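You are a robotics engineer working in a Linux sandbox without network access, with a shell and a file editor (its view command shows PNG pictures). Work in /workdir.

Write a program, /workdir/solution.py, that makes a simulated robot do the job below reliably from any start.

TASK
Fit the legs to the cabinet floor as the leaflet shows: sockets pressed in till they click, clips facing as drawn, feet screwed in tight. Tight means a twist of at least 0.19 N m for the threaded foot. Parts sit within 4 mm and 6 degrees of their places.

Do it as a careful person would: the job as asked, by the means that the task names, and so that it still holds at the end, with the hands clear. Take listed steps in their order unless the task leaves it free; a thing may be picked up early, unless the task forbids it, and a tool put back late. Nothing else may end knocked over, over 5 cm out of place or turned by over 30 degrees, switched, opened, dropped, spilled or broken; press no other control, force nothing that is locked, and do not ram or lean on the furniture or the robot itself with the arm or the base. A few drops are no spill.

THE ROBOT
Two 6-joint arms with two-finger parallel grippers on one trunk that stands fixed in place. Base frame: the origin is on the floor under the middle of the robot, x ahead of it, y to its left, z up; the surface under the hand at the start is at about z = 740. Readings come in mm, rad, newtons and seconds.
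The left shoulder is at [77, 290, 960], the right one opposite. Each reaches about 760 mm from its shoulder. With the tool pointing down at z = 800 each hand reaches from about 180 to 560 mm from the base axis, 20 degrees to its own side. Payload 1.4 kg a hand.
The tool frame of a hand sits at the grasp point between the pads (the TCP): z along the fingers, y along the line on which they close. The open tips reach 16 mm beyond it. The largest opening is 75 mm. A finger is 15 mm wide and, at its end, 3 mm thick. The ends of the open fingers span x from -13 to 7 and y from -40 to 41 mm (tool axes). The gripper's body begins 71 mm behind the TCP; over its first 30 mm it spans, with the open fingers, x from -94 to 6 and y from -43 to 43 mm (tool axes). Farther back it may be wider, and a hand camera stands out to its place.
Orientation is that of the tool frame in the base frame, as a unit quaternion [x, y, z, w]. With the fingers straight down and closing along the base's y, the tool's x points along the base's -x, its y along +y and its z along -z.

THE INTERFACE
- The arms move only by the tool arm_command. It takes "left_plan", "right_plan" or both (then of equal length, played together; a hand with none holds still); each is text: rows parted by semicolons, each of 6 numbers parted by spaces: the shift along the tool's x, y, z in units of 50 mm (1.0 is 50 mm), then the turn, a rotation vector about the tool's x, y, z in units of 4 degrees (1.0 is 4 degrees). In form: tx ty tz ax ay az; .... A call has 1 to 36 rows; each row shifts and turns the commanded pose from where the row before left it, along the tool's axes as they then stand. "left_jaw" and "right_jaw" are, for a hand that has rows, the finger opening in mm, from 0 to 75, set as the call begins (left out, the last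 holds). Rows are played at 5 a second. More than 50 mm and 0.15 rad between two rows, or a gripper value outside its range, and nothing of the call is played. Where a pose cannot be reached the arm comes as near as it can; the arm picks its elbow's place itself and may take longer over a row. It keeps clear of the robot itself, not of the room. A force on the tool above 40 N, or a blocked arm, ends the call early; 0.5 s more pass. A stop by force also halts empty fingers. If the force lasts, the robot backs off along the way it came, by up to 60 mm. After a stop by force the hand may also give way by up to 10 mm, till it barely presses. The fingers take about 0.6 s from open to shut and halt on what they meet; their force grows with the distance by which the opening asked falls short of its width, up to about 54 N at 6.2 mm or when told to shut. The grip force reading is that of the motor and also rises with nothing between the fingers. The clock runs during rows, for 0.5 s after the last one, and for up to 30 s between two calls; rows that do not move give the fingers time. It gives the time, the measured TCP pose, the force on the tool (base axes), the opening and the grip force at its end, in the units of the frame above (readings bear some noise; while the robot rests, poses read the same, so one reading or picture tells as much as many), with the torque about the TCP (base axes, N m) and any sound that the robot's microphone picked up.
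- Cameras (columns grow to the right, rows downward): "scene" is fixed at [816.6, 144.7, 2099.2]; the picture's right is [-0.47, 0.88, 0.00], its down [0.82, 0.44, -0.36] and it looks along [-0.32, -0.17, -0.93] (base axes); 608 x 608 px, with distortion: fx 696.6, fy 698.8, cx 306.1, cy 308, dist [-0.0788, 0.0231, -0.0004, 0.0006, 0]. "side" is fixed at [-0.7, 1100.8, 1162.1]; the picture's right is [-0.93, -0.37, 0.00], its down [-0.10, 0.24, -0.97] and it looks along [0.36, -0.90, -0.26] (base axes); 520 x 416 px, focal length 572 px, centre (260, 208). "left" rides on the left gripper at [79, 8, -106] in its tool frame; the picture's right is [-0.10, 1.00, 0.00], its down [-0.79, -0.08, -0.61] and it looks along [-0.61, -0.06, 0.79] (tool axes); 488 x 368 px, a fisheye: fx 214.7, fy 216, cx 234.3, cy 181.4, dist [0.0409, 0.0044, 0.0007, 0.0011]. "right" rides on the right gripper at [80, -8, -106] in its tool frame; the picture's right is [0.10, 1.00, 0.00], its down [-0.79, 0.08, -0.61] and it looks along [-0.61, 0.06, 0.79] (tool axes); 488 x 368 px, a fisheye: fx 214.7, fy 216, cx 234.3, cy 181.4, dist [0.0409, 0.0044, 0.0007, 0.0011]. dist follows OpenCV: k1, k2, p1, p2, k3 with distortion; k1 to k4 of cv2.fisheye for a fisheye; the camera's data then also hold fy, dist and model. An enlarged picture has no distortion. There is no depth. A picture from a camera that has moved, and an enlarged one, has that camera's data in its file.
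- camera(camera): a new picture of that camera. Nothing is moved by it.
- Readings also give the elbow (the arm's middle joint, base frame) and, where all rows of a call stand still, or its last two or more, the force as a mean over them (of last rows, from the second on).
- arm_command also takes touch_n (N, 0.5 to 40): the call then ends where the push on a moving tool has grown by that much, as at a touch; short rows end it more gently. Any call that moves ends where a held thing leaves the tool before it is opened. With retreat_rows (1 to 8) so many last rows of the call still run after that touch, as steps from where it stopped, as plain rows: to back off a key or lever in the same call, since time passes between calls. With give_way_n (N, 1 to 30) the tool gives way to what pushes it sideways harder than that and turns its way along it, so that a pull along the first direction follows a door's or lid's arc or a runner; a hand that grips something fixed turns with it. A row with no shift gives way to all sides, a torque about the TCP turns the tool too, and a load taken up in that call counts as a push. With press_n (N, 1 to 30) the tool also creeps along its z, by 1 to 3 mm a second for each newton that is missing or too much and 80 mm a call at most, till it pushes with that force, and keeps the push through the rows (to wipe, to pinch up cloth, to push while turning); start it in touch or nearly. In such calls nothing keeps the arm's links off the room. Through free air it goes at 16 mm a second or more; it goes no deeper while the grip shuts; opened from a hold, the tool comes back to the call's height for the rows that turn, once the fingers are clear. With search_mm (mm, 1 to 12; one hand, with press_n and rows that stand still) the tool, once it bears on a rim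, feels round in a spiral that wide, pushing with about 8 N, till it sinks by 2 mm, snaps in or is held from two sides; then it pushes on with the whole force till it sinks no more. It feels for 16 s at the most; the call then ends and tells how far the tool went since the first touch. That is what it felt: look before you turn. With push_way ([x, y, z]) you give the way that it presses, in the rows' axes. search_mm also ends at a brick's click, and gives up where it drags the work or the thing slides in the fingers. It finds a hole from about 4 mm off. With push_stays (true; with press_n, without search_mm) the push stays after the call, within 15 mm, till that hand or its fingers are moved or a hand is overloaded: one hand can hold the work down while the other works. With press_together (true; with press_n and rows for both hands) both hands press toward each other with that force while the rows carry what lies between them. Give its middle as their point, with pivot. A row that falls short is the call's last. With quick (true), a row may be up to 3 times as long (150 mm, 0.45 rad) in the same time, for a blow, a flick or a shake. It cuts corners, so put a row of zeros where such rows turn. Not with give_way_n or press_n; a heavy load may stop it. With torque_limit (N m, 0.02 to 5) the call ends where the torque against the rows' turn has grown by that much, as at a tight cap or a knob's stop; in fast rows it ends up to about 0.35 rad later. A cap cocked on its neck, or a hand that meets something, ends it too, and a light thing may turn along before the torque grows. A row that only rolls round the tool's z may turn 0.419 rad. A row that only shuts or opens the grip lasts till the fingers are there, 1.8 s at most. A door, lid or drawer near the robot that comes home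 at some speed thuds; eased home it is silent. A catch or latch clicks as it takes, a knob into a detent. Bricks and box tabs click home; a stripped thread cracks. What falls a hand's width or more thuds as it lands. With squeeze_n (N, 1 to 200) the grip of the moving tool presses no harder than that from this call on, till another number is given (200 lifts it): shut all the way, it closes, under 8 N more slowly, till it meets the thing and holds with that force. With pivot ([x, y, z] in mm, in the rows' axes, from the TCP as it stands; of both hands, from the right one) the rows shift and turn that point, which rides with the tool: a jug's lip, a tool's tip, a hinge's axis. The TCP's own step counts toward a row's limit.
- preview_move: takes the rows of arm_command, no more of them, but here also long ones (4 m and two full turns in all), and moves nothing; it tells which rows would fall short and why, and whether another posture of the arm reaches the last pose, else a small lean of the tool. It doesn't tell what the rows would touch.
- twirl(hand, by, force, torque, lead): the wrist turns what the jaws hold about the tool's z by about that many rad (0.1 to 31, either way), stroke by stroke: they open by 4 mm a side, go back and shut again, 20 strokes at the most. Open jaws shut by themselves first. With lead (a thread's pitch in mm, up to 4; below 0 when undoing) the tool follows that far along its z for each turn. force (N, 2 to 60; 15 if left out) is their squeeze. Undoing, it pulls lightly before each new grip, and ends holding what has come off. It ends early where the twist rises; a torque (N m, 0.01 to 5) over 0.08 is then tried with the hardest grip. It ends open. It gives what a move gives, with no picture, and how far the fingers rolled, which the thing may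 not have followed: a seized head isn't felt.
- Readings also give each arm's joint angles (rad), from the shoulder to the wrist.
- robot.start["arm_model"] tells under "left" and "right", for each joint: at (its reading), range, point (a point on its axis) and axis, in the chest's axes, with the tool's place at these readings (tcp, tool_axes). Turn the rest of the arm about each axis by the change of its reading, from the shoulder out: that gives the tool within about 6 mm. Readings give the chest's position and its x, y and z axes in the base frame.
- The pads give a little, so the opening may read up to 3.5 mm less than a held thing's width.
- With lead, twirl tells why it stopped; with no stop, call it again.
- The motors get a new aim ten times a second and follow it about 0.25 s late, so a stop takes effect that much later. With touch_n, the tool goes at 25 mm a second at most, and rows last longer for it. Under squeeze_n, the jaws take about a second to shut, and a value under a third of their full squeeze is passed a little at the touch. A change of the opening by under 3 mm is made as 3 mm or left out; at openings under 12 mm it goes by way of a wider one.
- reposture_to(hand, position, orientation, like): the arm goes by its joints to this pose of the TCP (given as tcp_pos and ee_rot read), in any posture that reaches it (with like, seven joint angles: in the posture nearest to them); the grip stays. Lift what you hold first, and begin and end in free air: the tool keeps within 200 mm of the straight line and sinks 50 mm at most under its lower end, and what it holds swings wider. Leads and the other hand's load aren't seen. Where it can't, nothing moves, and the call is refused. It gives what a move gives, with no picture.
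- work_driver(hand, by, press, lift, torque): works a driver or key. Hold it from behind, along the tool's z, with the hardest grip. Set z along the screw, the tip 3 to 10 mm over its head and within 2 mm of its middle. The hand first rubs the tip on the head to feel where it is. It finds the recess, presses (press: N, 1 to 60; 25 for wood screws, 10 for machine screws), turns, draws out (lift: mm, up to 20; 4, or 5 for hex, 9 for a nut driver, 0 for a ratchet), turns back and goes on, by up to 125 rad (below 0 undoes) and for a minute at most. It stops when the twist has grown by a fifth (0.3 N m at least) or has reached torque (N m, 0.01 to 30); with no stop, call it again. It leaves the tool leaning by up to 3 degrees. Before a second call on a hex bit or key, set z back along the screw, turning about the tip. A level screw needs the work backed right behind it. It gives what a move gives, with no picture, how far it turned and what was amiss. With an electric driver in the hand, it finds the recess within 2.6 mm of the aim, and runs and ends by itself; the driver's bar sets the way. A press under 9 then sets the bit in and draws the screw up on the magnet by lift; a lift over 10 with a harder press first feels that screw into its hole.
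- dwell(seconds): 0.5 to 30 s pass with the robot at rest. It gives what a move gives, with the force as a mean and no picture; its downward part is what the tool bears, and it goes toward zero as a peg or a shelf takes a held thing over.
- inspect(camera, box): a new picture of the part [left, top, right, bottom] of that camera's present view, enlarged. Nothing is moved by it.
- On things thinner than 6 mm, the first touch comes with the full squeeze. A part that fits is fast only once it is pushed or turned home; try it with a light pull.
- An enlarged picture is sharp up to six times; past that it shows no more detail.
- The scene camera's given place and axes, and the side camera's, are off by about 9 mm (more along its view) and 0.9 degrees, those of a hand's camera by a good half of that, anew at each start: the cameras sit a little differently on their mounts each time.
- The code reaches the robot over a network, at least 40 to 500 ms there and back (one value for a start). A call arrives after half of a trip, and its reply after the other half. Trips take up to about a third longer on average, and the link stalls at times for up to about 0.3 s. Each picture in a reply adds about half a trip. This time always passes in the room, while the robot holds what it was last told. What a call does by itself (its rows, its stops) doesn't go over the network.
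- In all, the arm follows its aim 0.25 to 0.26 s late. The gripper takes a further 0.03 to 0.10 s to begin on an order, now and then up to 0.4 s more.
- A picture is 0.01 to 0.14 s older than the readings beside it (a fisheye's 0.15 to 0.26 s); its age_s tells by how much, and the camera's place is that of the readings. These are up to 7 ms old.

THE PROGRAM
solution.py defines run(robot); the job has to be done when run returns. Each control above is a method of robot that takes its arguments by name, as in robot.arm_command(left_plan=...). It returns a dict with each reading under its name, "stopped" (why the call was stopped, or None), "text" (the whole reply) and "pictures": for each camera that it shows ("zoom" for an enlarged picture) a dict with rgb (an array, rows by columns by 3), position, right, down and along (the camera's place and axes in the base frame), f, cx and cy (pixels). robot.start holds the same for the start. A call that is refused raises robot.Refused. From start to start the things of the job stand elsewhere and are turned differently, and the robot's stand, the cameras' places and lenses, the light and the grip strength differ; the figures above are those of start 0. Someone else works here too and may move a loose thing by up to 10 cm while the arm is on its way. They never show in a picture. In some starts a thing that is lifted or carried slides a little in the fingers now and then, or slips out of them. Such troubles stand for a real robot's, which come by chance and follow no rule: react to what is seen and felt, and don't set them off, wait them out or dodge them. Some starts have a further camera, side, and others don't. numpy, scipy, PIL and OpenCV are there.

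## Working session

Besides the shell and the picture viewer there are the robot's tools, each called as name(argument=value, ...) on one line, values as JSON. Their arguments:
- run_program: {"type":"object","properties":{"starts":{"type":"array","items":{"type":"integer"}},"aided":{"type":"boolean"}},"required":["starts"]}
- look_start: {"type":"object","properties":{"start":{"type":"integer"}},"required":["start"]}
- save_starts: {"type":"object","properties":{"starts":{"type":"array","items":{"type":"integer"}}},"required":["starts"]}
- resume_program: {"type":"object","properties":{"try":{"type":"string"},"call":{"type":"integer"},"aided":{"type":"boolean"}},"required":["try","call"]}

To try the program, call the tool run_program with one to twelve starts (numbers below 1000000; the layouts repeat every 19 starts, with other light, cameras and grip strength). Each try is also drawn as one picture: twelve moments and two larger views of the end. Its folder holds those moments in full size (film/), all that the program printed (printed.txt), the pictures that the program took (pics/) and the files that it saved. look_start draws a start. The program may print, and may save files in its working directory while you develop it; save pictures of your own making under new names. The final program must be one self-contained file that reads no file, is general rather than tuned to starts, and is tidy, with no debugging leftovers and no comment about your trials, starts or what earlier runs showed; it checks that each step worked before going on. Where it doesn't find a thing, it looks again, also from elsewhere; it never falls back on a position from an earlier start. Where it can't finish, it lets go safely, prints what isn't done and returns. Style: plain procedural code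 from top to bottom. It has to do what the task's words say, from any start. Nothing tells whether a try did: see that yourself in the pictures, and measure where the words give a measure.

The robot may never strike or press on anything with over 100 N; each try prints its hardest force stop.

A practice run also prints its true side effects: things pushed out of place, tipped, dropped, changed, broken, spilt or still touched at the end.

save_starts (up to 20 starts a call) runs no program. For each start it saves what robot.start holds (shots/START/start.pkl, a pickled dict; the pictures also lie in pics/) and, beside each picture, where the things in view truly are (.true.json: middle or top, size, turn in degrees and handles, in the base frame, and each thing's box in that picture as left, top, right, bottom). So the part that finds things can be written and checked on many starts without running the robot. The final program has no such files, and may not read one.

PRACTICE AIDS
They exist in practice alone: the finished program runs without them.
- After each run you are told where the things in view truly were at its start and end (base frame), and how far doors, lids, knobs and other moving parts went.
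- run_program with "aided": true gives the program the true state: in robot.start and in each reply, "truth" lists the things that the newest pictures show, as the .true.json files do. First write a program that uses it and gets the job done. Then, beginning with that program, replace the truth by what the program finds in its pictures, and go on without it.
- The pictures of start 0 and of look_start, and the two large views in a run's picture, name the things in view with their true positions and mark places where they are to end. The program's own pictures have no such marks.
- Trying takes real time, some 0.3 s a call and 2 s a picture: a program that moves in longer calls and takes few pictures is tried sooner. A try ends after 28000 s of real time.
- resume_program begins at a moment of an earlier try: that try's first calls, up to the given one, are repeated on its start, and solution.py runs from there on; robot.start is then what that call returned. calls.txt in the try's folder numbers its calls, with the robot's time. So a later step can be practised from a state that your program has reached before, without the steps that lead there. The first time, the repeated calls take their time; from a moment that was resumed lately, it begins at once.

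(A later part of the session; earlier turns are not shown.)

```bash
cd /workdir; wc -l src/*; cat dev.json
```

```text
   102 src/a_kin.py
    56 src/b_cam.py
    32 src/b_dev.py
   131 src/c_fit.py
   108 src/d_shapes.py
    49 src/e_locate.py
    83 src/f_arm.py
    92 src/g_move.py
    69 src/h_look.py
   199 src/i_find.py
   202 src/j_plan.py
    54 src/k_travel.py
   109 src/l_survey.py
   213 src/m_handle.py
   119 src/n_screw.py
   182 src/o_clips.py
   106 src/y_run.py
    50 src/z_dev.py
  1956 total
{"until":99,"tmax":4200,"vary":1}
run 025 (start 14): first 4 sockets OK with k_travel,l_survey,m_handle,n_screw,y_run,z_dev; dev.json {until,resume}; log in runs/*/log.txt
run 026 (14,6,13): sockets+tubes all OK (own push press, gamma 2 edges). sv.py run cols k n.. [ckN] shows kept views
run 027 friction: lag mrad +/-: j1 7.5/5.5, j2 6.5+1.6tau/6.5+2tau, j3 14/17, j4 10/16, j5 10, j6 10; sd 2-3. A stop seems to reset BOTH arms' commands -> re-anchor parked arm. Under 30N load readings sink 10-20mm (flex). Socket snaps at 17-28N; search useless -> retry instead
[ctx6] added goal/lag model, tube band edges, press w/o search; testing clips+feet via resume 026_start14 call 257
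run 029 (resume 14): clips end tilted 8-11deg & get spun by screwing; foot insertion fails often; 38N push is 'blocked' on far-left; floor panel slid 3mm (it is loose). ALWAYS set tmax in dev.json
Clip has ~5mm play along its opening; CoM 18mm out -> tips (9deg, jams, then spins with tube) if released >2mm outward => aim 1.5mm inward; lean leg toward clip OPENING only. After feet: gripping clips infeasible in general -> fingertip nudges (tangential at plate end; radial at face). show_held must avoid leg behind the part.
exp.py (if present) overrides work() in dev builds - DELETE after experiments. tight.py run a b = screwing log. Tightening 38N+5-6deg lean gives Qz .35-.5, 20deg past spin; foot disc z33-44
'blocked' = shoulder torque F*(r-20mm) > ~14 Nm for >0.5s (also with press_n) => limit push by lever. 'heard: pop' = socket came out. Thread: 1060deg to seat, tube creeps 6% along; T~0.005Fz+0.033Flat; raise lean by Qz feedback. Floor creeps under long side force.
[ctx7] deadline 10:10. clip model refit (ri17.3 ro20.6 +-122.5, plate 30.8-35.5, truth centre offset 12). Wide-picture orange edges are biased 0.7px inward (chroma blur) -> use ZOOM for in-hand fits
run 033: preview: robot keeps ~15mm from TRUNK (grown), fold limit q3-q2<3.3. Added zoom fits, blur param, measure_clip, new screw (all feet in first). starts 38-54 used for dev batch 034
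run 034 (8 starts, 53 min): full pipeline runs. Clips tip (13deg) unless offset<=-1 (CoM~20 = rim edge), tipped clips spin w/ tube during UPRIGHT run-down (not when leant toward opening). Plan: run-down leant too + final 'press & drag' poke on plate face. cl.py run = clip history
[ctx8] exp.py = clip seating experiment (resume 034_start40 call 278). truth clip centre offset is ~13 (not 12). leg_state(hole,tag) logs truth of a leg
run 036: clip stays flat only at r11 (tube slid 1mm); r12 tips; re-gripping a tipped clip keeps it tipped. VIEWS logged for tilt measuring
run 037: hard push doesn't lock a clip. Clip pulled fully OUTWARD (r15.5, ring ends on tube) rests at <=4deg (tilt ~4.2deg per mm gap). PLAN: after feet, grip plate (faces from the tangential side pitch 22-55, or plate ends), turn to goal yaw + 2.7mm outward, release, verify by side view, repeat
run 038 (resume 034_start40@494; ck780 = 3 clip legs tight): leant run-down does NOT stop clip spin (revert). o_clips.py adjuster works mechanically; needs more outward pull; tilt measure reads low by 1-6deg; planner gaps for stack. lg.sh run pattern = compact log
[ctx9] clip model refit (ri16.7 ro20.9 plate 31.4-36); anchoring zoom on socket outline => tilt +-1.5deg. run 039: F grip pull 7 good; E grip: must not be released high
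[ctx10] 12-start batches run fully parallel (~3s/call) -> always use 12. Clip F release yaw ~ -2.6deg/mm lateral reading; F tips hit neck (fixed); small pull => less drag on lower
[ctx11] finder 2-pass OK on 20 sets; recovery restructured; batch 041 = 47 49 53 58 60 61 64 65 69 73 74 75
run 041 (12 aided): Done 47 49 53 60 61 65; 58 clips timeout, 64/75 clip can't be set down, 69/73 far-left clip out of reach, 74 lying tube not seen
```

```bash
cd /workdir; cat src/j_plan.py src/k_travel.py
```

```text
def skin(pieces, step):
    """Points about `step` apart on convex pieces."""
    mix = np.array([(i, j, 12 - i - j) for i in range(13) for j in range(13 - i)]) / 12
    P = np.vstack(pieces + [(mix @ V[ConvexHull(V).simplices]).reshape(-1, 3) for V in pieces])
    return P[np.unique(np.floor(P / step), axis=0, return_index=True)[1]]

BULK = dict(SHAPES, clip=[drum(20.6, 0, 14)] + SHAPES["clip"][-2:])
BULK_FACES = {kind: [faces(V) for V in pieces] for kind, pieces in BULK.items()}
PART_SKIN = {kind: skin(pieces, 12) for kind, pieces in BULK.items()}
JAW_SKIN = np.vstack([skin(jaw_pieces(0)[2:3], 7), skin(jaw_pieces(0)[3::2], 16)])
PALM_SKIN = skin(PALM + CAMERA, 22)
# The tops count as 8 mm lower than they are, as fingertips may come closer to them than to other things.
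BENCH = [(faces(V), V) for V in [block(-260, 480, -900, 460, 600, TABLE_Z - 8), block(*BOARD, 700, BOARD_Z - 8)] + FIXTURES]
FLOOR = [(faces(V), V) for V in [block(-FLOOR_X, FLOOR_X, -FLOOR_Y, FLOOR_Y, 700, FLOOR_Z - 8)]]
# The robot's shelf, column and shoulders, with the room that it keeps round them.
TRUNK = [(faces(V), V) for V in [block(-80, 171, -441, 441, 750, 861), drum(66, 850, 1700, 12)]
         + [drum(62, 850, 1015, 12) + [60, y, 0] for y in (-300, 300)]]
FAR = 30.0

def hand_skin(opening):
    jaw = JAW_SKIN + [0, opening / 2, 0]
    return np.vstack([jaw, jaw * [1, -1, 1], PALM_SKIN])

def placed(solids, T):
    return [(F @ np.linalg.inv(T), moved(T, V)) for F, V in solids]

def solids_of(parts):
    return [s for p in parts for s in placed(zip(BULK_FACES[p["kind"]], BULK[p["kind"]]), p["T"])]

def obstacles(arm, parts, ignored=()):
    return FLOOR + placed(BENCH, WORLD["bench"]) + placed(TRUNK, arm["stand"] @ nudge(arm["errors"][:6])) + solids_of(
        p for p in parts if not p.get("held") and not any(p is other for other in ignored))

def clearance(P, solids, far=FAR):
    """How far each set of points stays from the solids, up to far."""
    gaps = np.full(len(P), far)
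    low, high = P.min(1) - far, P.max(1) + far
    for F, V in solids:
        a, b = V.min(0), V.max(0)
        sets = np.flatnonzero(((low < b) & (high > a)).all(1))
        if len(sets):
            near = P[sets]
            i, j = np.nonzero(((near > a - far) & (near < b + far)).all(2))
            np.minimum.at(gaps, sets[i], (near[i, j] @ F[:, :3].T + F[:, 3]).max(1))
    return gaps

def room_for(arm, q, points, solids):
    """The clearance of the arm at these joint angles, with these points in its tool's frame."""
    T = true_pose(arm, q)
    _, _, joints = skeleton(arm["chain"], q + bend(arm, q, 0))
    links = np.concatenate([joints[:, 3:5], np.array([[0.3, 0.7], [0.6, 0.4]]) @ joints[:, 2:4]], 1)
    links = moved(arm["stand"] @ nudge(arm["errors"][:6]), links)
    return np.minimum(clearance(moved(T, points).astype(np.float32), solids), clearance(links, solids, FAR + 45) - 45)

def pointing(p, heading=0.0, pitch=0.0):
    """A tool pose at p whose fingers lean by pitch from straight down toward the heading, both in degrees."""
    heading, pitch = np.broadcast_arrays(np.radians(heading), np.radians(pitch))
    return frame(turn(np.multiply.outer(heading, UP)) @ np.diag([-1.0, 1, -1]) @ turn(np.multiply.outer(pitch, [0, -1, 0])), p)

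def list_grips(kind):
    """The tool's poses in a part's frame by which it can be held, each with its width and a cost."""
    holds = {"socket": [(35, 0, 41, 0), (12.7, 6, 56, 6), (4, 6, 34, 6)], "tube": [(77, 0, 32, 0), (82, 4, 32, 2), (55, 4, 32, 1), (28, 4, 32, 6)],
             "foot": [(39, 0, 55.4, 0), (38, 8, 55.4, 1), (12, 4, 22, 3)], "clip": [(9, 10, 41.2, 0)]}[kind]
    spins = [s + half for s in (-28, -14, 0, 14, 28) for half in (0, 180)] if kind == "clip" else [0]
    grips = [(pointing([0, 0, height], spin, pitch) @ frame(p=[0, 0, -back]), width, cost + np.sin(np.radians(spin)) ** 2 * 4)
             for height, back, width, cost in holds for spin in spins for pitch in np.r_[-170:-70:10, -70:71:5, 80:181:10]]
    if kind == "clip":
        grips += [(frame(turn([np.pi / 2, 0, 0])) @ pointing([25, 7, 0], 0, pitch) @ frame(p=[0, 0, -6]), 14, 6)
                  for pitch in range(0, 360, 15)]
    own = solids_of([{"kind": kind, "T": np.eye(4)}])
    return [g for g in grips if clearance(moved(g[0], hand_skin(g[1] + 3))[None], own)[0] > 0.4]

GRIPS = {kind: list_grips(kind) for kind in SHAPES}

def opening_for(width):
    """How far to open for a grip of this width; at a foot's stem, far enough to pass its disc."""
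    return min(width + 17, 75.0) if width > 25 else 68.0

def above_ground(T, points):
    P = moved(T, points)
    return (P[..., 2] - ground(P[..., 0], P[..., 1])).min(-1)

def options(arm, kind, T, solids, rise, grips=None):
    """For each grip, the cost and the pose of the best way to have the hand at a part in pose T, and up to `rise` above."""
    grips = grips or GRIPS[kind]
    spins = frame(turn(np.multiply.outer(np.radians([0] if kind == "clip" else np.arange(0, 360, 12)), UP)))
    tools = T @ spins @ np.array([g[0] for g in grips])[:, None]
    cost = np.full(tools.shape[:2], np.inf)
    index = np.nonzero(tools[..., 2, 2] < -0.17)
    poses = tools[index]
    if len(poses):
        q = joints_for(arm, raised(poses[:, None], np.array([0, 0.4 * rise, rise])))
        spare = leeway(arm["chain"], q).min(1)
        widths = np.array([g[1] for g in grips])[index[0]]
        own = solids_of([{"kind": kind, "T": T}])
        room = np.zeros(len(poses))
        for width in set(widths):
            points = hand_skin(opening_for(width))
            k = np.flatnonzero((spare > 0.07) & (widths == width))
            k = k[above_ground(poses[k], np.vstack([points, hand_skin(width)[:2 * len(JAW_SKIN)]])) > 1.5]
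            for step in range(3):
                here = np.minimum(room_for(arm, q[k, step], points, solids), 12 + 3 * step) if len(k) else 0
                if len(k) and step:
                    here *= clearance(moved(raised(poses[k], 14.0 * step), points), own) > 1.5
                room[k] = np.minimum(room[k], here) if step else here
                k = k[room[k] > 2.5]
        tilt = np.degrees(np.arccos(-poses[:, 2, 2].clip(-1, 1)))
        cost[index] = np.where(room > 2.5, 300 / (room ** 2 + 1) + (tilt / 22) ** 2 + 30 * poses[:, 2, 1] ** 2
                               + 0.25 / np.maximum(spare, 0.05) + 0.15 * q[:, 0, 5] ** 2, np.inf)
    best = cost.argmin(1)
    rows = np.arange(len(grips))
    return cost[rows, best] + [g[2] / 2 for g in grips], tools[rows, best]

# By rising effort: how a part may be let go on the floor to be taken anew, each with the rest that it then falls into.
LETTINGS = {"socket": [[(0, 0)], [(45, 45), (106, 106), (180, 180)]], "tube": [[(0, 0)], [(180, 180), (90, 90)]],
            "foot": [[(0, 0)], [(62, 62), (82, 62), (180, 180)]], "clip": [[(0, 0)], [(90, 90)]]}

def stations(kind, parts, lettings):
    """Poses on the middle of the floor in which a part can be let go, each with the pose in which it comes to rest."""
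    pairs = np.array([[resting(kind, (0, tilt), heading, x, y) for tilt in tilts] for tilts in lettings
                      for x, y in ((-75, -60), (-75, 0), (-75, 60), (0, -70), (0, 0), (0, 70))
                      for heading in (np.arange(0, 6.2, np.pi / 6) if kind == "clip" or tilts[1] % 180 else [0.0])])
    return pairs[clearance(moved(pairs[:, 0], PART_SKIN[kind]), solids_of(parts)) > 20]

def first_move(arms, parts, candidates, ends):
    """The cheapest of: an arm, a part, the hand's pose at it and a grip, with that grip's cost in ends added."""
    moves = [(np.inf,)]
    for arm, end in zip(arms, ends):
        usable = np.flatnonzero(np.isfinite(end))
        for part in candidates if len(usable) else ():
            grips = [GRIPS[part["kind"]][i] for i in usable]
            cost, tools = options(arm, part["kind"], part["T"], obstacles(arm, parts, [part]), 55, grips)
            cost += end[usable] + 8 * part.get("failures", 0)
            i = cost.argmin()
            moves.append((cost[i], arm, part, tools[i], usable[i]))
    return min(moves, key=lambda move: move[0])

def plan_move(arms, parts, candidates, goal, rise, leg):
    """The next move that brings one of the candidates toward the goal: (arm, part, hand's pose, grip, station or None)."""
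    kind = candidates[0]["kind"]
    finish = [options(arm, kind, goal, obstacles(arm, parts, leg), rise)[0] + 4 * (arm["side"] * goal[1, 3] < 0) for arm in arms]
    for cost in finish:
        cost[[g[2] > 5 for g in GRIPS[kind]]] = np.inf
    move = first_move(arms, parts, candidates, finish)
    best = move + (None,)
    for effort, enough in ((1, 22), (2, 45)):
        pairs = stations(kind, parts, sum(LETTINGS[kind][:effort], [])) if best[0] > enough else []
        if len(pairs):
            poses, index = np.unique(pairs.reshape(-1, 4, 4), axis=0, return_inverse=True)
            table = np.array([[options(arm, kind, T, solids, 45)[0] for T in poses] for arm in arms for solids in [obstacles(arm, parts)]])
            put, take = (table[:, i] for i in index.reshape(-1, 2).T)
            # A tube that is laid down may roll away.
            put = put + (8 + 60 * (kind == "tube") * (np.abs(pairs[:, 0, 2, 2]) < 0.5) + 15 * np.ptp(pairs[..., 2, 2], axis=1))[:, None]
            ends = np.array(finish)
            for _ in range(3):
                onward = put + (take + ends[:, None]).min((0, 2))[:, None]
                ends = np.minimum(ends, onward.min(1))
            move = first_move(arms, parts, candidates, onward.min(1))
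            if move[0] < best[0]:
                best = move + (pairs[onward[[arm is move[1] for arm in arms].index(True), :, move[4]].argmin()],)
    log("  plan %.1f" % best[0])  #DEV
    return best[1:] if np.isfinite(best[0]) else None

def carried(arm, opening=None):
    """Points on the hand and on what it holds."""
    points = hand_skin(max(arm["width"], opening or 0))
    return np.vstack([points, moved(arm["grip"], PART_SKIN[arm["held"]["kind"]])]) if arm["held"] else points

def find_path(arm, goal, points, solids):
    """Joint angles that lead to those of the goal with room to spare, or None."""
    chain, start = arm["chain"], arm["q"]
    ends = np.array([start, goal])
    at_ends = room_for(arm, ends, points, solids)
    def ways_up(q):
        T = true_pose(arm, q)
        inward = unit((moved(arm["stand"], chain["point"][0]) - T[:3, 3]) * [1, 1, 0])
        Q = joints_for(arm, np.array([frame(turn(tip * np.cross(UP, inward)) @ T[:3, :3], T[:3, 3] + up * UP + back * inward)
                                      for up in (25, 50, 80, 110, 150, 200) for tip in (0, 0.3, 0.6, -0.3) for back in (0, 50, -50)]
                                     + [raised(drawn_back(T, back), up) for back in (30, 60, 100) for up in (0, 30, 70)]))
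        Q = Q[leeway(chain, Q) > 0.04]
        return [q, *Q[room_for(arm, Q, points, solids) > 12]] if len(Q) else [q]
    def length(a, b):
        return np.linalg.norm((a - b) * [4, 4, 3, 2, 2, 0.7])
    def free(a, b, margin):
        Q = np.vstack([a, spaced(arm, [a, b], 12)])
        away = np.linalg.norm(true_pose(arm, Q)[:, None, :3, 3] - true_pose(arm, ends)[:, :3, 3], axis=-1)
        return np.all(room_for(arm, Q, points, solids) > np.minimum(margin, (at_ends - 2 + 0.004 * margin * away).min(1)))
    ups, downs = ways_up(start), ways_up(goal)
    pairs = sorted((length(start, a) + length(a, b) + length(b, goal), i, j) for i, a in enumerate(ups) for j, b in enumerate(downs))
    for margin in (22, 11, 4):
        up_free, down_free, tried = {}, {}, 0
        for _, i, j in pairs:
            if i not in up_free:
                up_free[i] = free(start, ups[i], margin)
            if up_free[i] and j not in down_free:
                down_free[j] = free(downs[j], goal, margin)
            if up_free[i] and down_free[j] and tried < 400:
                tried += 1
                if free(ups[i], downs[j], margin):
                    return [ups[i]] * 2 * (i > 0) + [downs[j]] * 2 * (j > 0) + [goal]
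    return None

PARKED = np.array([-1.38, 0.25, 1.4, 1.4, 1.57, 0.0])

def check(ok, trouble):
    if not ok:
        raise RuntimeError(trouble)

def go(arm, Q, **settings):
    """Plays a move, and checks that it ran to its end and that what the hand held is still in it."""
    reply = play(arm, Q, **settings)
    if arm["held"] and arm["width"] < arm["held width"] - 5:
        arm["held"]["held"], arm["held"] = False, None
        check(False, "a part slipped out of the fingers")
    check(arm["aim"] is not None, "a move was stopped")
    return reply

def straight(arm, T, **settings):
    """Goes straight to the pose T. Gives how far the tool stays above it."""
    Q = line(arm, T)
    check(leeway(arm["chain"], Q).min() > -0.02, "a pose is out of reach")
    go(arm, Q, **settings)
    return true_pose(arm)[2, 3] - T[2, 3]

def travel(arm, parts, q, wait=2, jaw=None):
    path = find_path(arm, q, carried(arm, jaw), obstacles(arm, parts))
    check(path is not None, "there is no clear way for the arm")
    go(arm, path, wait=wait, jaw=jaw)

def within_reach(arm, T):
    """Joint angles for the pose T, or for that pose tipped outward or drawn in as little as it takes."""
    inward = unit((moved(arm["stand"], arm["chain"]["point"][0]) - T[:3, 3]) * [1, 1, 0])
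    tries = sorted((tip + back / 120, tip, back) for tip in np.arange(0, 0.9, 0.07) for back in (0, 30, 60, 100, 150))
    Q = joints_for(arm, np.array([frame(turn(tip * np.cross(UP, inward)) @ T[:3, :3], T[:3, 3] + back * inward) for _, tip, back in tries]))
    return Q[np.minimum(leeway(arm["chain"], Q), 0.1).argmax()]

def park(arms, parts, busy=None):
    for arm in arms:
        if arm is not busy and np.abs(arm["q"] - PARKED).max() > 0.2:
            travel(arm, parts, PARKED, 2)
            arm["aim"] = None

def relieve(arm):
    """Takes the push off the tool."""
    anchor(arm)
    go(arm, [arm["goal"]], wait=1)

def let_go(arm, rise):
    """Opens the fingers where they stand and draws the hand straight up."""
    relieve(arm)
    if arm["held"]:
        arm["held"].update(T=arm["held"].get("goal", true_pose(arm) @ arm["grip"]), held=False)
    arm["held"] = None
    stay(arm, 3, opening_for(arm["width"]))
    straight(arm, raised(true_pose(arm), rise), step=20, wait=2)
```

```bash
cd /workdir; cat src/a_kin.py src/f_arm.py src/g_move.py src/h_look.py
```

```text
import itertools

import cv2
import numpy as np
from scipy.spatial import ConvexHull
from scipy.spatial.transform import Rotation as Rot

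UP = np.array([0.0, 0.0, 1.0])

def frame(R=np.eye(3), p=(0, 0, 0)):
    T = np.zeros(np.broadcast_shapes(np.shape(R)[:-2], np.shape(p)[:-1]) + (4, 4))
    T[..., :3, :3] = R
    T[..., :3, 3] = p
    T[..., 3, 3] = 1
    return T

def turn(v):
    v = np.array(v, float)
    return Rot.from_rotvec(v.reshape(-1, 3)).as_matrix().reshape(v.shape + (3,))

def turn_of(R):
    return Rot.from_matrix(np.reshape(R, (-1, 3, 3))).as_rotvec().reshape(np.shape(R)[:-1])

def unit(v):
    return v / (np.linalg.norm(v, axis=-1, keepdims=True) + 1e-12)

def moved(T, P):
    P = np.asarray(P, float)
    return P @ np.swapaxes(T[..., :3, :3], -1, -2) + (T[..., None, :3, 3] if P.ndim > 1 else T[..., :3, 3])

def nudge(x):
    return frame(turn(x[..., 3:]), x[..., :3])

def gap(A, B):
    """The nudge, in A's axes, that takes frame A to frame B."""
    D = np.linalg.inv(A) @ B
    return np.concatenate([D[..., :3, 3], turn_of(D[..., :3, :3])], -1)

def raised(T, by):
    return frame(p=np.multiply.outer(by, UP)) @ T

def drawn_back(T, by):
    return T @ frame(p=np.multiply.outer(by, -UP))

def read_chain(start, hand):
    model = start["arm_model"][hand]
    used = [i for i, a in enumerate(model["axis"]) if np.linalg.norm(a) > 0.5]
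    origin = np.round(np.array(start["chest position"], float))
    axis, point = unit(np.array(model["axis"], float)[used]), np.array(model["point"])[used] + origin
    twist = np.zeros((6, 4, 4))
    twist[:, :3, :3] = np.cross(np.eye(3), axis[:, None])
    twist[:, :3, 3] = np.cross(point, axis)
    axes = Rot.from_matrix(np.array(model["tool_axes"], float).T).as_matrix()
    chain = {"used": used, "at": np.array(model["at"])[used], "range": np.array(model["range"])[used],
             "point": point, "axis": axis, "twist": twist, "tool": frame(axes, np.array(model["tcp"]) + origin)}
    return dict(chain, upright=skeleton(chain, np.zeros(6)))

def skeleton(chain, q):
    """The tool's pose, and the axis of each joint with a point on it."""
    d = (q - chain["at"])[..., None, None]
    links = np.eye(4) + np.sin(d) * chain["twist"] + (1 - np.cos(d)) * (chain["twist"] @ chain["twist"])
    for i in range(1, 6):
        links[..., i, :, :] = links[..., i - 1, :, :] @ links[..., i, :, :]
    axes = (links[..., :3, :3] @ chain["axis"][..., None])[..., 0]
    points = (links[..., :3, :3] @ chain["point"][..., None])[..., 0] + links[..., :3, 3]
    return links[..., 5, :, :] @ chain["tool"], axes, points

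def forward(chain, q):
    """The tool's pose and its Jacobian in the base's axes."""
    T, axes, points = skeleton(chain, q)
    return T, np.swapaxes(np.concatenate([np.cross(axes, T[..., None, :3, 3] - points), axes], -1), -1, -2)

def solve_joints(chain, goal):
    """Closed-form joint angles of an arm with a turning base, three parallel hinges and two wrist joints."""
    T, axes, points = chain["upright"]
    base, shoulder, elbow, hinge = points[:4]
    wrist = np.array([points[5, 0], base[1], points[5, 2]])
    x, y, z = np.moveaxis(moved(goal @ np.linalg.inv(T), wrist) - base, -1, 0)
    heading = np.arctan2(y, x)
    M = turn(np.multiply.outer(-heading, UP)) @ goal[..., :3, :3] @ T[:3, :3].T
    s = np.sign(axes[4, 0])
    slant = np.arctan2(s * M[..., 0, 1], s * M[..., 2, 1]) % (2 * np.pi)
    last, fore, upper = wrist[2] - hinge[2], (hinge - elbow)[[0, 2]], elbow[2] - shoulder[2]
    out = np.hypot(x, y) + base[0] - shoulder[0] - last * np.sin(slant)
    up = z + base[2] - shoulder[2] - last * np.cos(slant)
    length = np.hypot(*fore)
    bend = np.arccos(np.clip((out ** 2 + up ** 2 - upper ** 2 - length ** 2) / (2 * upper * length), -1, 1))
    q2 = np.arctan2(out, up) - np.arctan2(length * np.sin(bend), upper + length * np.cos(bend))
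    q3 = bend - np.arctan2(*fore)
    return np.stack([heading * np.sign(axes[0, 2]), q2, q3, slant - q2 - q3, np.arccos(np.clip(M[..., 1, 1], -1, 1)),
                     np.arctan2(s * M[..., 1, 0], -s * M[..., 1, 2])], -1)

def inverse(chain, goal):
    """Joint angles for one pose or many, with the small skews of the true axes worked in."""
    q = solve_joints(chain, goal)
    better = solve_joints(chain, goal @ np.linalg.inv(skeleton(chain, q)[0]) @ goal)
    return np.where(np.abs(better - q).max(-1, keepdims=True) < 0.05, better, q)

def leeway(chain, q):
    """How far the tightest joint is from its stop, or the arm from full stretch or fold; below 0 is out of reach."""
    stops = np.minimum(q - chain["range"][:, 0], chain["range"][:, 1] - q).min(-1)
    return np.minimum.reduce([stops, (q[..., 2] - 0.45) / 2, 3.3 + q[..., 1] - q[..., 2]])

ROW = np.r_[[50.0] * 3, [np.radians(4)] * 3]
STIFFNESS = np.array([80.0, 80.0, 80.0, 10.0, 10.0, 10.0])
# How far friction keeps each joint behind its aim, going up and going down, and how much more for each N m that it bears.
LAG = np.array([[7.5, 6.5, 14, 10, 10, 10], [5.5, 6.5, 17, 16, 10, 9]]) / 1000
LOADED_LAG = np.array([0, 0.0018, 0, 0, 0, 0])
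# What may part the true hand from its readings: the stand's place, each joint's zero, sag and play, the camera's seat.
DOUBTS = np.r_[25, 25, 4, 0.002, 0.002, 0.015, [0.04] * 6, 0, 0.002, 0.002, 0.006, 0.006, 0, [0.003] * 6, 1, 1, 1.5, [0.007] * 3]

def make_arm(robot, hand, stand):
    chain = read_chain(robot.start, hand)
    mount = np.linalg.inv(chain["tool"]) @ view_of(robot.start["pictures"][hand])["T"]
    return {"robot": robot, "hand": hand, "side": 1 if hand == "left" else -1, "chain": chain, "stand": stand,
            "given mount": mount, "mount": mount, "errors": np.zeros(len(DOUBTS)), "sights": [], "rest": np.eye(4),
            "q": chain["at"].copy(), "goal": None, "aim": None, "way": np.zeros(6), "lag": LAG.copy(),
            "jaw": 75.0, "width": 75.0, "held": None, "grip": np.eye(4), "clicked": False}

def order(arm, control, **settings):
    """Calls one of the robot's controls and keeps this arm's readings."""
    reply = getattr(arm["robot"], control)(**settings)
    hand, chain = arm["hand"], arm["chain"]
    q = np.array(reply[hand + "_joint angles"])[chain["used"]]
    T, J = forward(chain, q)
    miss = np.r_[reply[hand + "_tcp_pos"] - T[:3, 3], turn_of(Rot.from_quat(reply[hand + "_ee_rot"]).as_matrix() @ T[:3, :3].T)]
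    weight = np.r_[[20.0] * 3, [1500.0] * 3]
    arm["q"] = q + np.linalg.lstsq(np.vstack([J * weight[:, None], 2000 * np.eye(6)]), np.r_[miss * weight, np.zeros(6)], rcond=None)[0]
    arm["width"] = reply[hand + "_gripper_width"]
    arm["clicked"] |= "snap" in reply["text"]
    arm["reply"] = reply  #DEV
    return reply

def weight_torques(chain, q):
    """About each joint, the torque of the arm's own weight, roughly, in N m."""
    T, axes, points = skeleton(chain, q)
    lumps = np.concatenate([points[..., 2:, :], moved(T, [[-35, 0, -90]])], -2)
    borne = np.array([1.2, 0.7, 0.3, 0.3, 0.7]) * (np.arange(2, 7) > np.arange(6)[:, None])
    lever = borne @ lumps - borne.sum(1)[:, None] * points
    return 9.8e-3 * np.sum(np.cross(UP, lever) * axes, -1)

def bend(arm, q, way):
    e = arm["errors"]
    return e[6:12] + e[12:18] * weight_torques(arm["chain"], q) + e[18:24] * way

def true_pose(arm, q=None, way=None):
    """Where the tool truly is in the floor's frame, by default at the last readings."""
    q, way = (arm["q"], arm["way"]) if q is None else (q, 0 if way is None else way)
    e = arm["errors"]
    T = skeleton(arm["chain"], q + bend(arm, q, way))[0]
    return arm["stand"] @ nudge(e[:6]) @ T @ nudge(e[24:]) @ arm["rest"]

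def joints_for(arm, T, way=0):
    """The joint readings at which the tool truly has the pose T."""
    e = arm["errors"]
    bent = inverse(arm["chain"], np.linalg.inv(arm["stand"] @ nudge(e[:6])) @ T @ np.linalg.inv(nudge(e[24:]) @ arm["rest"]))
    return bent - bend(arm, bent - e[6:12], way)

def learn_errors(arm):
    """Fits the arm's errors to all the poses that its camera has given."""
    q, way, seen, weight = (np.array(v) for v in zip(*arm["sights"]))
    torques = weight_torques(arm["chain"], q)
    arm["rest"] = np.eye(4)
    for _ in range(3):
        e = arm["errors"]
        T, J = forward(arm["chain"], q + bend(arm, q, way))
        shifts = np.broadcast_to(np.eye(3), (len(q), 3, 3))
        stand = np.block([[shifts, np.cross(T[:, None, :3, 3], shifts)], [0 * shifts, shifts]])
        stand[:, :3, 3:] = np.swapaxes(np.cross(shifts, T[:, None, :3, 3]), 1, 2)
        A = np.concatenate([stand, J, J * torques[:, None], J * way[:, None]], 2)
        back = np.swapaxes(T[:, :3, :3], 1, 2)
        A = np.concatenate([np.concatenate([back @ A[:, :3], back @ A[:, 3:]], 1), np.broadcast_to(np.eye(6), J.shape)], 2)
        A = weight @ A * DOUBTS
        miss = (weight @ gap(true_pose(arm, q, way), seen)[..., None])[..., 0]
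        z = e / np.maximum(DOUBTS, 1e-9)
        d = np.zeros(len(z))
        trust = np.ones(len(q))
        for _ in range(3):
            W = A * trust[:, None, None]
            d = np.linalg.solve(np.einsum("nij,nik->jk", W, A) + np.eye(len(z)), np.einsum("nij,ni->j", W, miss) - z)
            trust = 1 / (1 + np.sum((miss - A @ d) ** 2, 1) / 12)
        arm["errors"] = e + d * DOUBTS
    miss = gap(true_pose(arm, q[-1], way[-1]), seen[-1])
    W = weight[-1].T @ weight[-1] * trust[-1] ** 0.5
    arm["rest"] = nudge(np.linalg.solve(W + np.diag(1 / np.r_[[0.9] * 3, [0.003] * 3] ** 2), W @ miss))

def as_plan(rows):
    return "; ".join(" ".join("%.6f" % v for v in row / ROW) for row in rows)

def anchor(arm):
    """Makes the commanded pose known again, where the arm stands, after a call that has left it somewhere else."""
    if arm["aim"] is None:
        chain = arm["chain"]
        q = np.clip(arm["q"], chain["range"][:, 0] + 0.01, chain["range"][:, 1] - 0.01)
        T = skeleton(chain, q)[0]
        like = np.zeros(7)
        like[chain["used"]] = q
        try:
            order(arm, "reposture_to", hand=arm["hand"], position=T[:3, 3].tolist(),
                  orientation=Rot.from_matrix(T[:3, :3]).as_quat().tolist(), like=like.tolist())
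        except arm["robot"].Refused as why:
            print("The arm goes on from where it stands:", why)
            log("REFUSED", why)  #DEV
        arm["aim"] = arm["goal"] = q

def spaced(arm, Q, step):
    """Joint angles on straight ways through Q, with the tool going about `step` mm at most between two."""
    out = []
    for a, b in zip(Q, Q[1:]):
        T = skeleton(arm["chain"], np.linspace(a, b, 9))[0]
        d = gap(T[:-1], T[1:])
        length = 8 * max(np.linalg.norm(d[:, :3], axis=1).max(), 310 * np.linalg.norm(d[:, 3:], axis=1).max())
        out.extend(np.linspace(a, b, int(length / step) + 2)[1:])
    return np.array(out)

def play(arm, Q, step=36, wait=0, jaw=None, push=(0, 0, 0), twist=(0, 0, 0), **settings):
    """Moves through the joint angles Q, leading each joint by its friction and by its share of a push and a twist."""
    anchor(arm)
    chain, hand = arm["chain"], arm["hand"]
    path = spaced(arm, [arm["goal"], *Q], step)
    aims, way = [], arm["way"]
    for a, b, torques in zip([arm["goal"], *path], path, weight_torques(chain, path)):
        way = np.where(np.abs(b - a) > 0.0008, np.sign(b - a), way)
        aims.append(b + way * (np.where(way > 0, *arm["lag"]) + LOADED_LAG * np.abs(torques)))
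    load = np.r_[np.asarray(push) @ arm["stand"][:3, :3] / 1000, np.asarray(twist) @ arm["stand"][:3, :3]]
    aims = np.array(aims) + load @ forward(chain, path)[1] / STIFFNESS
    aims = np.clip(aims, chain["range"][:, 0] + 0.004, chain["range"][:, 1] - 0.004)
    aims = np.vstack([arm["aim"], spaced(arm, [arm["aim"], *aims], 44), np.repeat(aims[-1:], wait, 0)])
    poses = skeleton(chain, aims)[0]
    rows = gap(poses[:-1], poses[1:])
    if jaw is not None:
        arm["jaw"] = settings[hand + "_jaw"] = float(jaw)
    for first in range(0, len(rows), 36):
        reply = order(arm, "arm_command", **{hand + "_plan": as_plan(rows[first:first + 36])}, **settings)
        if reply["stopped"] or "out of reach" in reply["text"]:
            arm["aim"] = None
            log("STOP", reply["stopped"], notes(reply))  #DEV
            return reply
    arm["goal"], arm["aim"], arm["way"] = path[-1], aims[-1], way
    return reply

def stay(arm, rows=1, jaw=None, **settings):
    """Holds the commanded pose, while the fingers or a push do their work."""
    if jaw is not None:
        arm["jaw"] = settings[arm["hand"] + "_jaw"] = float(jaw)
    return order(arm, "arm_command", **{arm["hand"] + "_plan": as_plan(np.zeros((rows, 6)))}, **settings)

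def line(arm, B):
    """Joint angles that take the tool straight to the pose B from where it is meant to be."""
    anchor(arm)
    A = true_pose(arm, arm["goal"], arm["way"])
    onward = joints_for(arm, B, arm["way"]) - arm["goal"]
    d = gap(A, B)
    t = np.linspace(0, 1, int(max(np.linalg.norm(d[:3]) / 15, np.linalg.norm(d[3:]) / 0.08)) + 2)[1:, None]
    return joints_for(arm, A @ nudge(t * d), np.where(np.abs(onward) > 0.004, np.sign(onward), arm["way"]))

def settle(arm, T, then=-UP, point=(0, 0, 0), within=1.0, tries=4):
    """Brings the tool to T with every joint coming the way that it goes on in; gives how far `point` is off sideways."""
    q = joints_for(arm, T)
    onward = joints_for(arm, frame(p=10 * then) @ T) - q
    way = np.where(np.abs(onward) > 0.001, np.sign(onward), np.where(arm["way"] < 0, -1, 1))
    q = joints_for(arm, T, way)
    back = q - way * np.maximum(np.abs(onward), 0.012)
    for _ in range(tries):
        play(arm, [back, back, *np.linspace(back, q, 4)[1:]], wait=4)
        short = (q - arm["q"]) * way
        if np.abs(short).max() > 0.016:
            arm["aim"] = None
        else:
            arm["lag"][(way < 0).astype(int), np.arange(6)] += 0.5 * np.clip(short, -0.008, 0.008)
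            arm["lag"] = np.clip(arm["lag"], LAG - 0.006, LAG + 0.009)
        off = moved(true_pose(arm), point) - moved(T, point)
        off = np.linalg.norm(off - then * (off @ then))
        log("  settle %.1f" % off, (short * 1e3).round())  #DEV
        if off < within:
            break
    return off

def take(arm, box=None):
    """A picture of the hand's camera, or an enlarged part of it, placed in the floor's frame by the arm's errors."""
    robot, hand = arm["robot"], arm["hand"]
    if box is None:
        view = view_of(robot.camera(camera=hand)["pictures"][hand])
    else:
        view = view_of(robot.inspect(camera=hand, box=[int(v) for v in box])["pictures"]["zoom"])
    arm["q"] = inverse(arm["chain"], view["T"] @ np.linalg.inv(arm["given mount"]))
    view["T"] = true_pose(arm) @ arm["mount"]
    keep(view)  #DEV
    return view

def look(arm, parts):
    """Takes a picture, finds the hand's true pose from it and learns the arm's errors. Gives the picture."""
    view = take(arm)
    first = len(arm["sights"]) < 1
    if arm["held"]:
        arm["held"]["T"] = true_pose(arm) @ arm["grip"]
    hand = paint(view, jaw_pieces(arm["width"]) + PALM, true_pose(arm), 4)
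    shelf = lambda grow: paint(view, [SHELF], arm["stand"] @ nudge(arm["errors"][:6]), grow)
    view["hidden"] = hand | shelf(8) | paint(view, hulls(parts), grow=4)
    holes, about = open_holes(parts), np.linalg.inv(arm["mount"])
    if len(arm["sights"]) < 3:
        matched, seen, H = locate(view, holes, np.r_[[25 if first else 10] * 3, [0.07] * 3], 0.2 if first else 0.08, about)
    else:
        matched, seen, H = locate(view, holes, np.r_[[4] * 3, [0.015] * 3], 0, about)
    before = true_pose(arm)  #DEV
    if matched > max(40, 0.45 * seen):
        spread = np.linalg.inv(H + np.diag(np.r_[[1e-4] * 3, [10] * 3])) + np.diag(np.r_[[0.6] * 3, [0.002] * 3] ** 2)
        arm["sights"].append((arm["q"], arm["way"], view["T"] @ about, np.linalg.cholesky(np.linalg.inv(spread)).T))
        learn_errors(arm)
    log("  look %d/%d" % (matched, seen), show(gap(before, view["T"] @ about)), show(gap(before, true_pose(arm))))  #DEV
    view["T"] = true_pose(arm) @ arm["mount"]
    view["hidden"] = hand | shelf(5)
    if arm["held"]:
        arm["held"]["T"] = true_pose(arm) @ arm["grip"]
    return view

def close_up(arm, view, points):
    """An enlarged picture of the part of a view that shows these points."""
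    uv = project(view, points)
    at, half = (uv.min(0) + uv.max(0)) / 2, max(np.ptp(uv, axis=0).max() / 2 + 8, 41)
    size = np.array(view["rgb"].shape[1::-1])
    half = min(half, size.min() / 2 - 1)
    at = np.clip(at, half, size - half)
    zoom = take(arm, [*(at - half), *(at + half)])
    zoom["hidden"] = paint(zoom, jaw_pieces(arm["width"]) + PALM, true_pose(arm), int(zoom["f"][0] / 100))
    return zoom

def seat_camera(arm):
    """Finds where the camera truly sits on the hand, from the fingertips against the white floor."""
    view = take(arm, (154, 101, 314, 261))
    view["T"] = arm["given mount"]
    def tips(eye):
        P, way, layer = outline(finger_pieces(arm["width"]), eye, DARK, 0.4)
        return P[P[:, 2] > -8], way[P[:, 2] > -8], layer[P[:, 2] > -8]
    fits = [fit_edges([view], tips, nudge, np.r_[5, 5, 5, [0.002] * 3], (25, 16, 10, 6, 3, 2), [x, y, 0, 0, 0, 0])
            for x in (-5, 0, 5) for y in (-5, 0, 5)]
    x, matched, seen, _ = max(fits, key=lambda fit: fit[1])
    log("  seat", show(x), matched, seen)  #DEV
    if matched < 0.6 * seen or not seen:
        return False
    mount = np.linalg.inv(nudge(x)) @ arm["given mount"]
    arm["sights"] = [(q, way, T @ arm["mount"] @ np.linalg.inv(mount), weight) for q, way, T, weight in arm["sights"]]
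    arm["mount"] = mount
    if arm["sights"]:
        learn_errors(arm)
    return True
```

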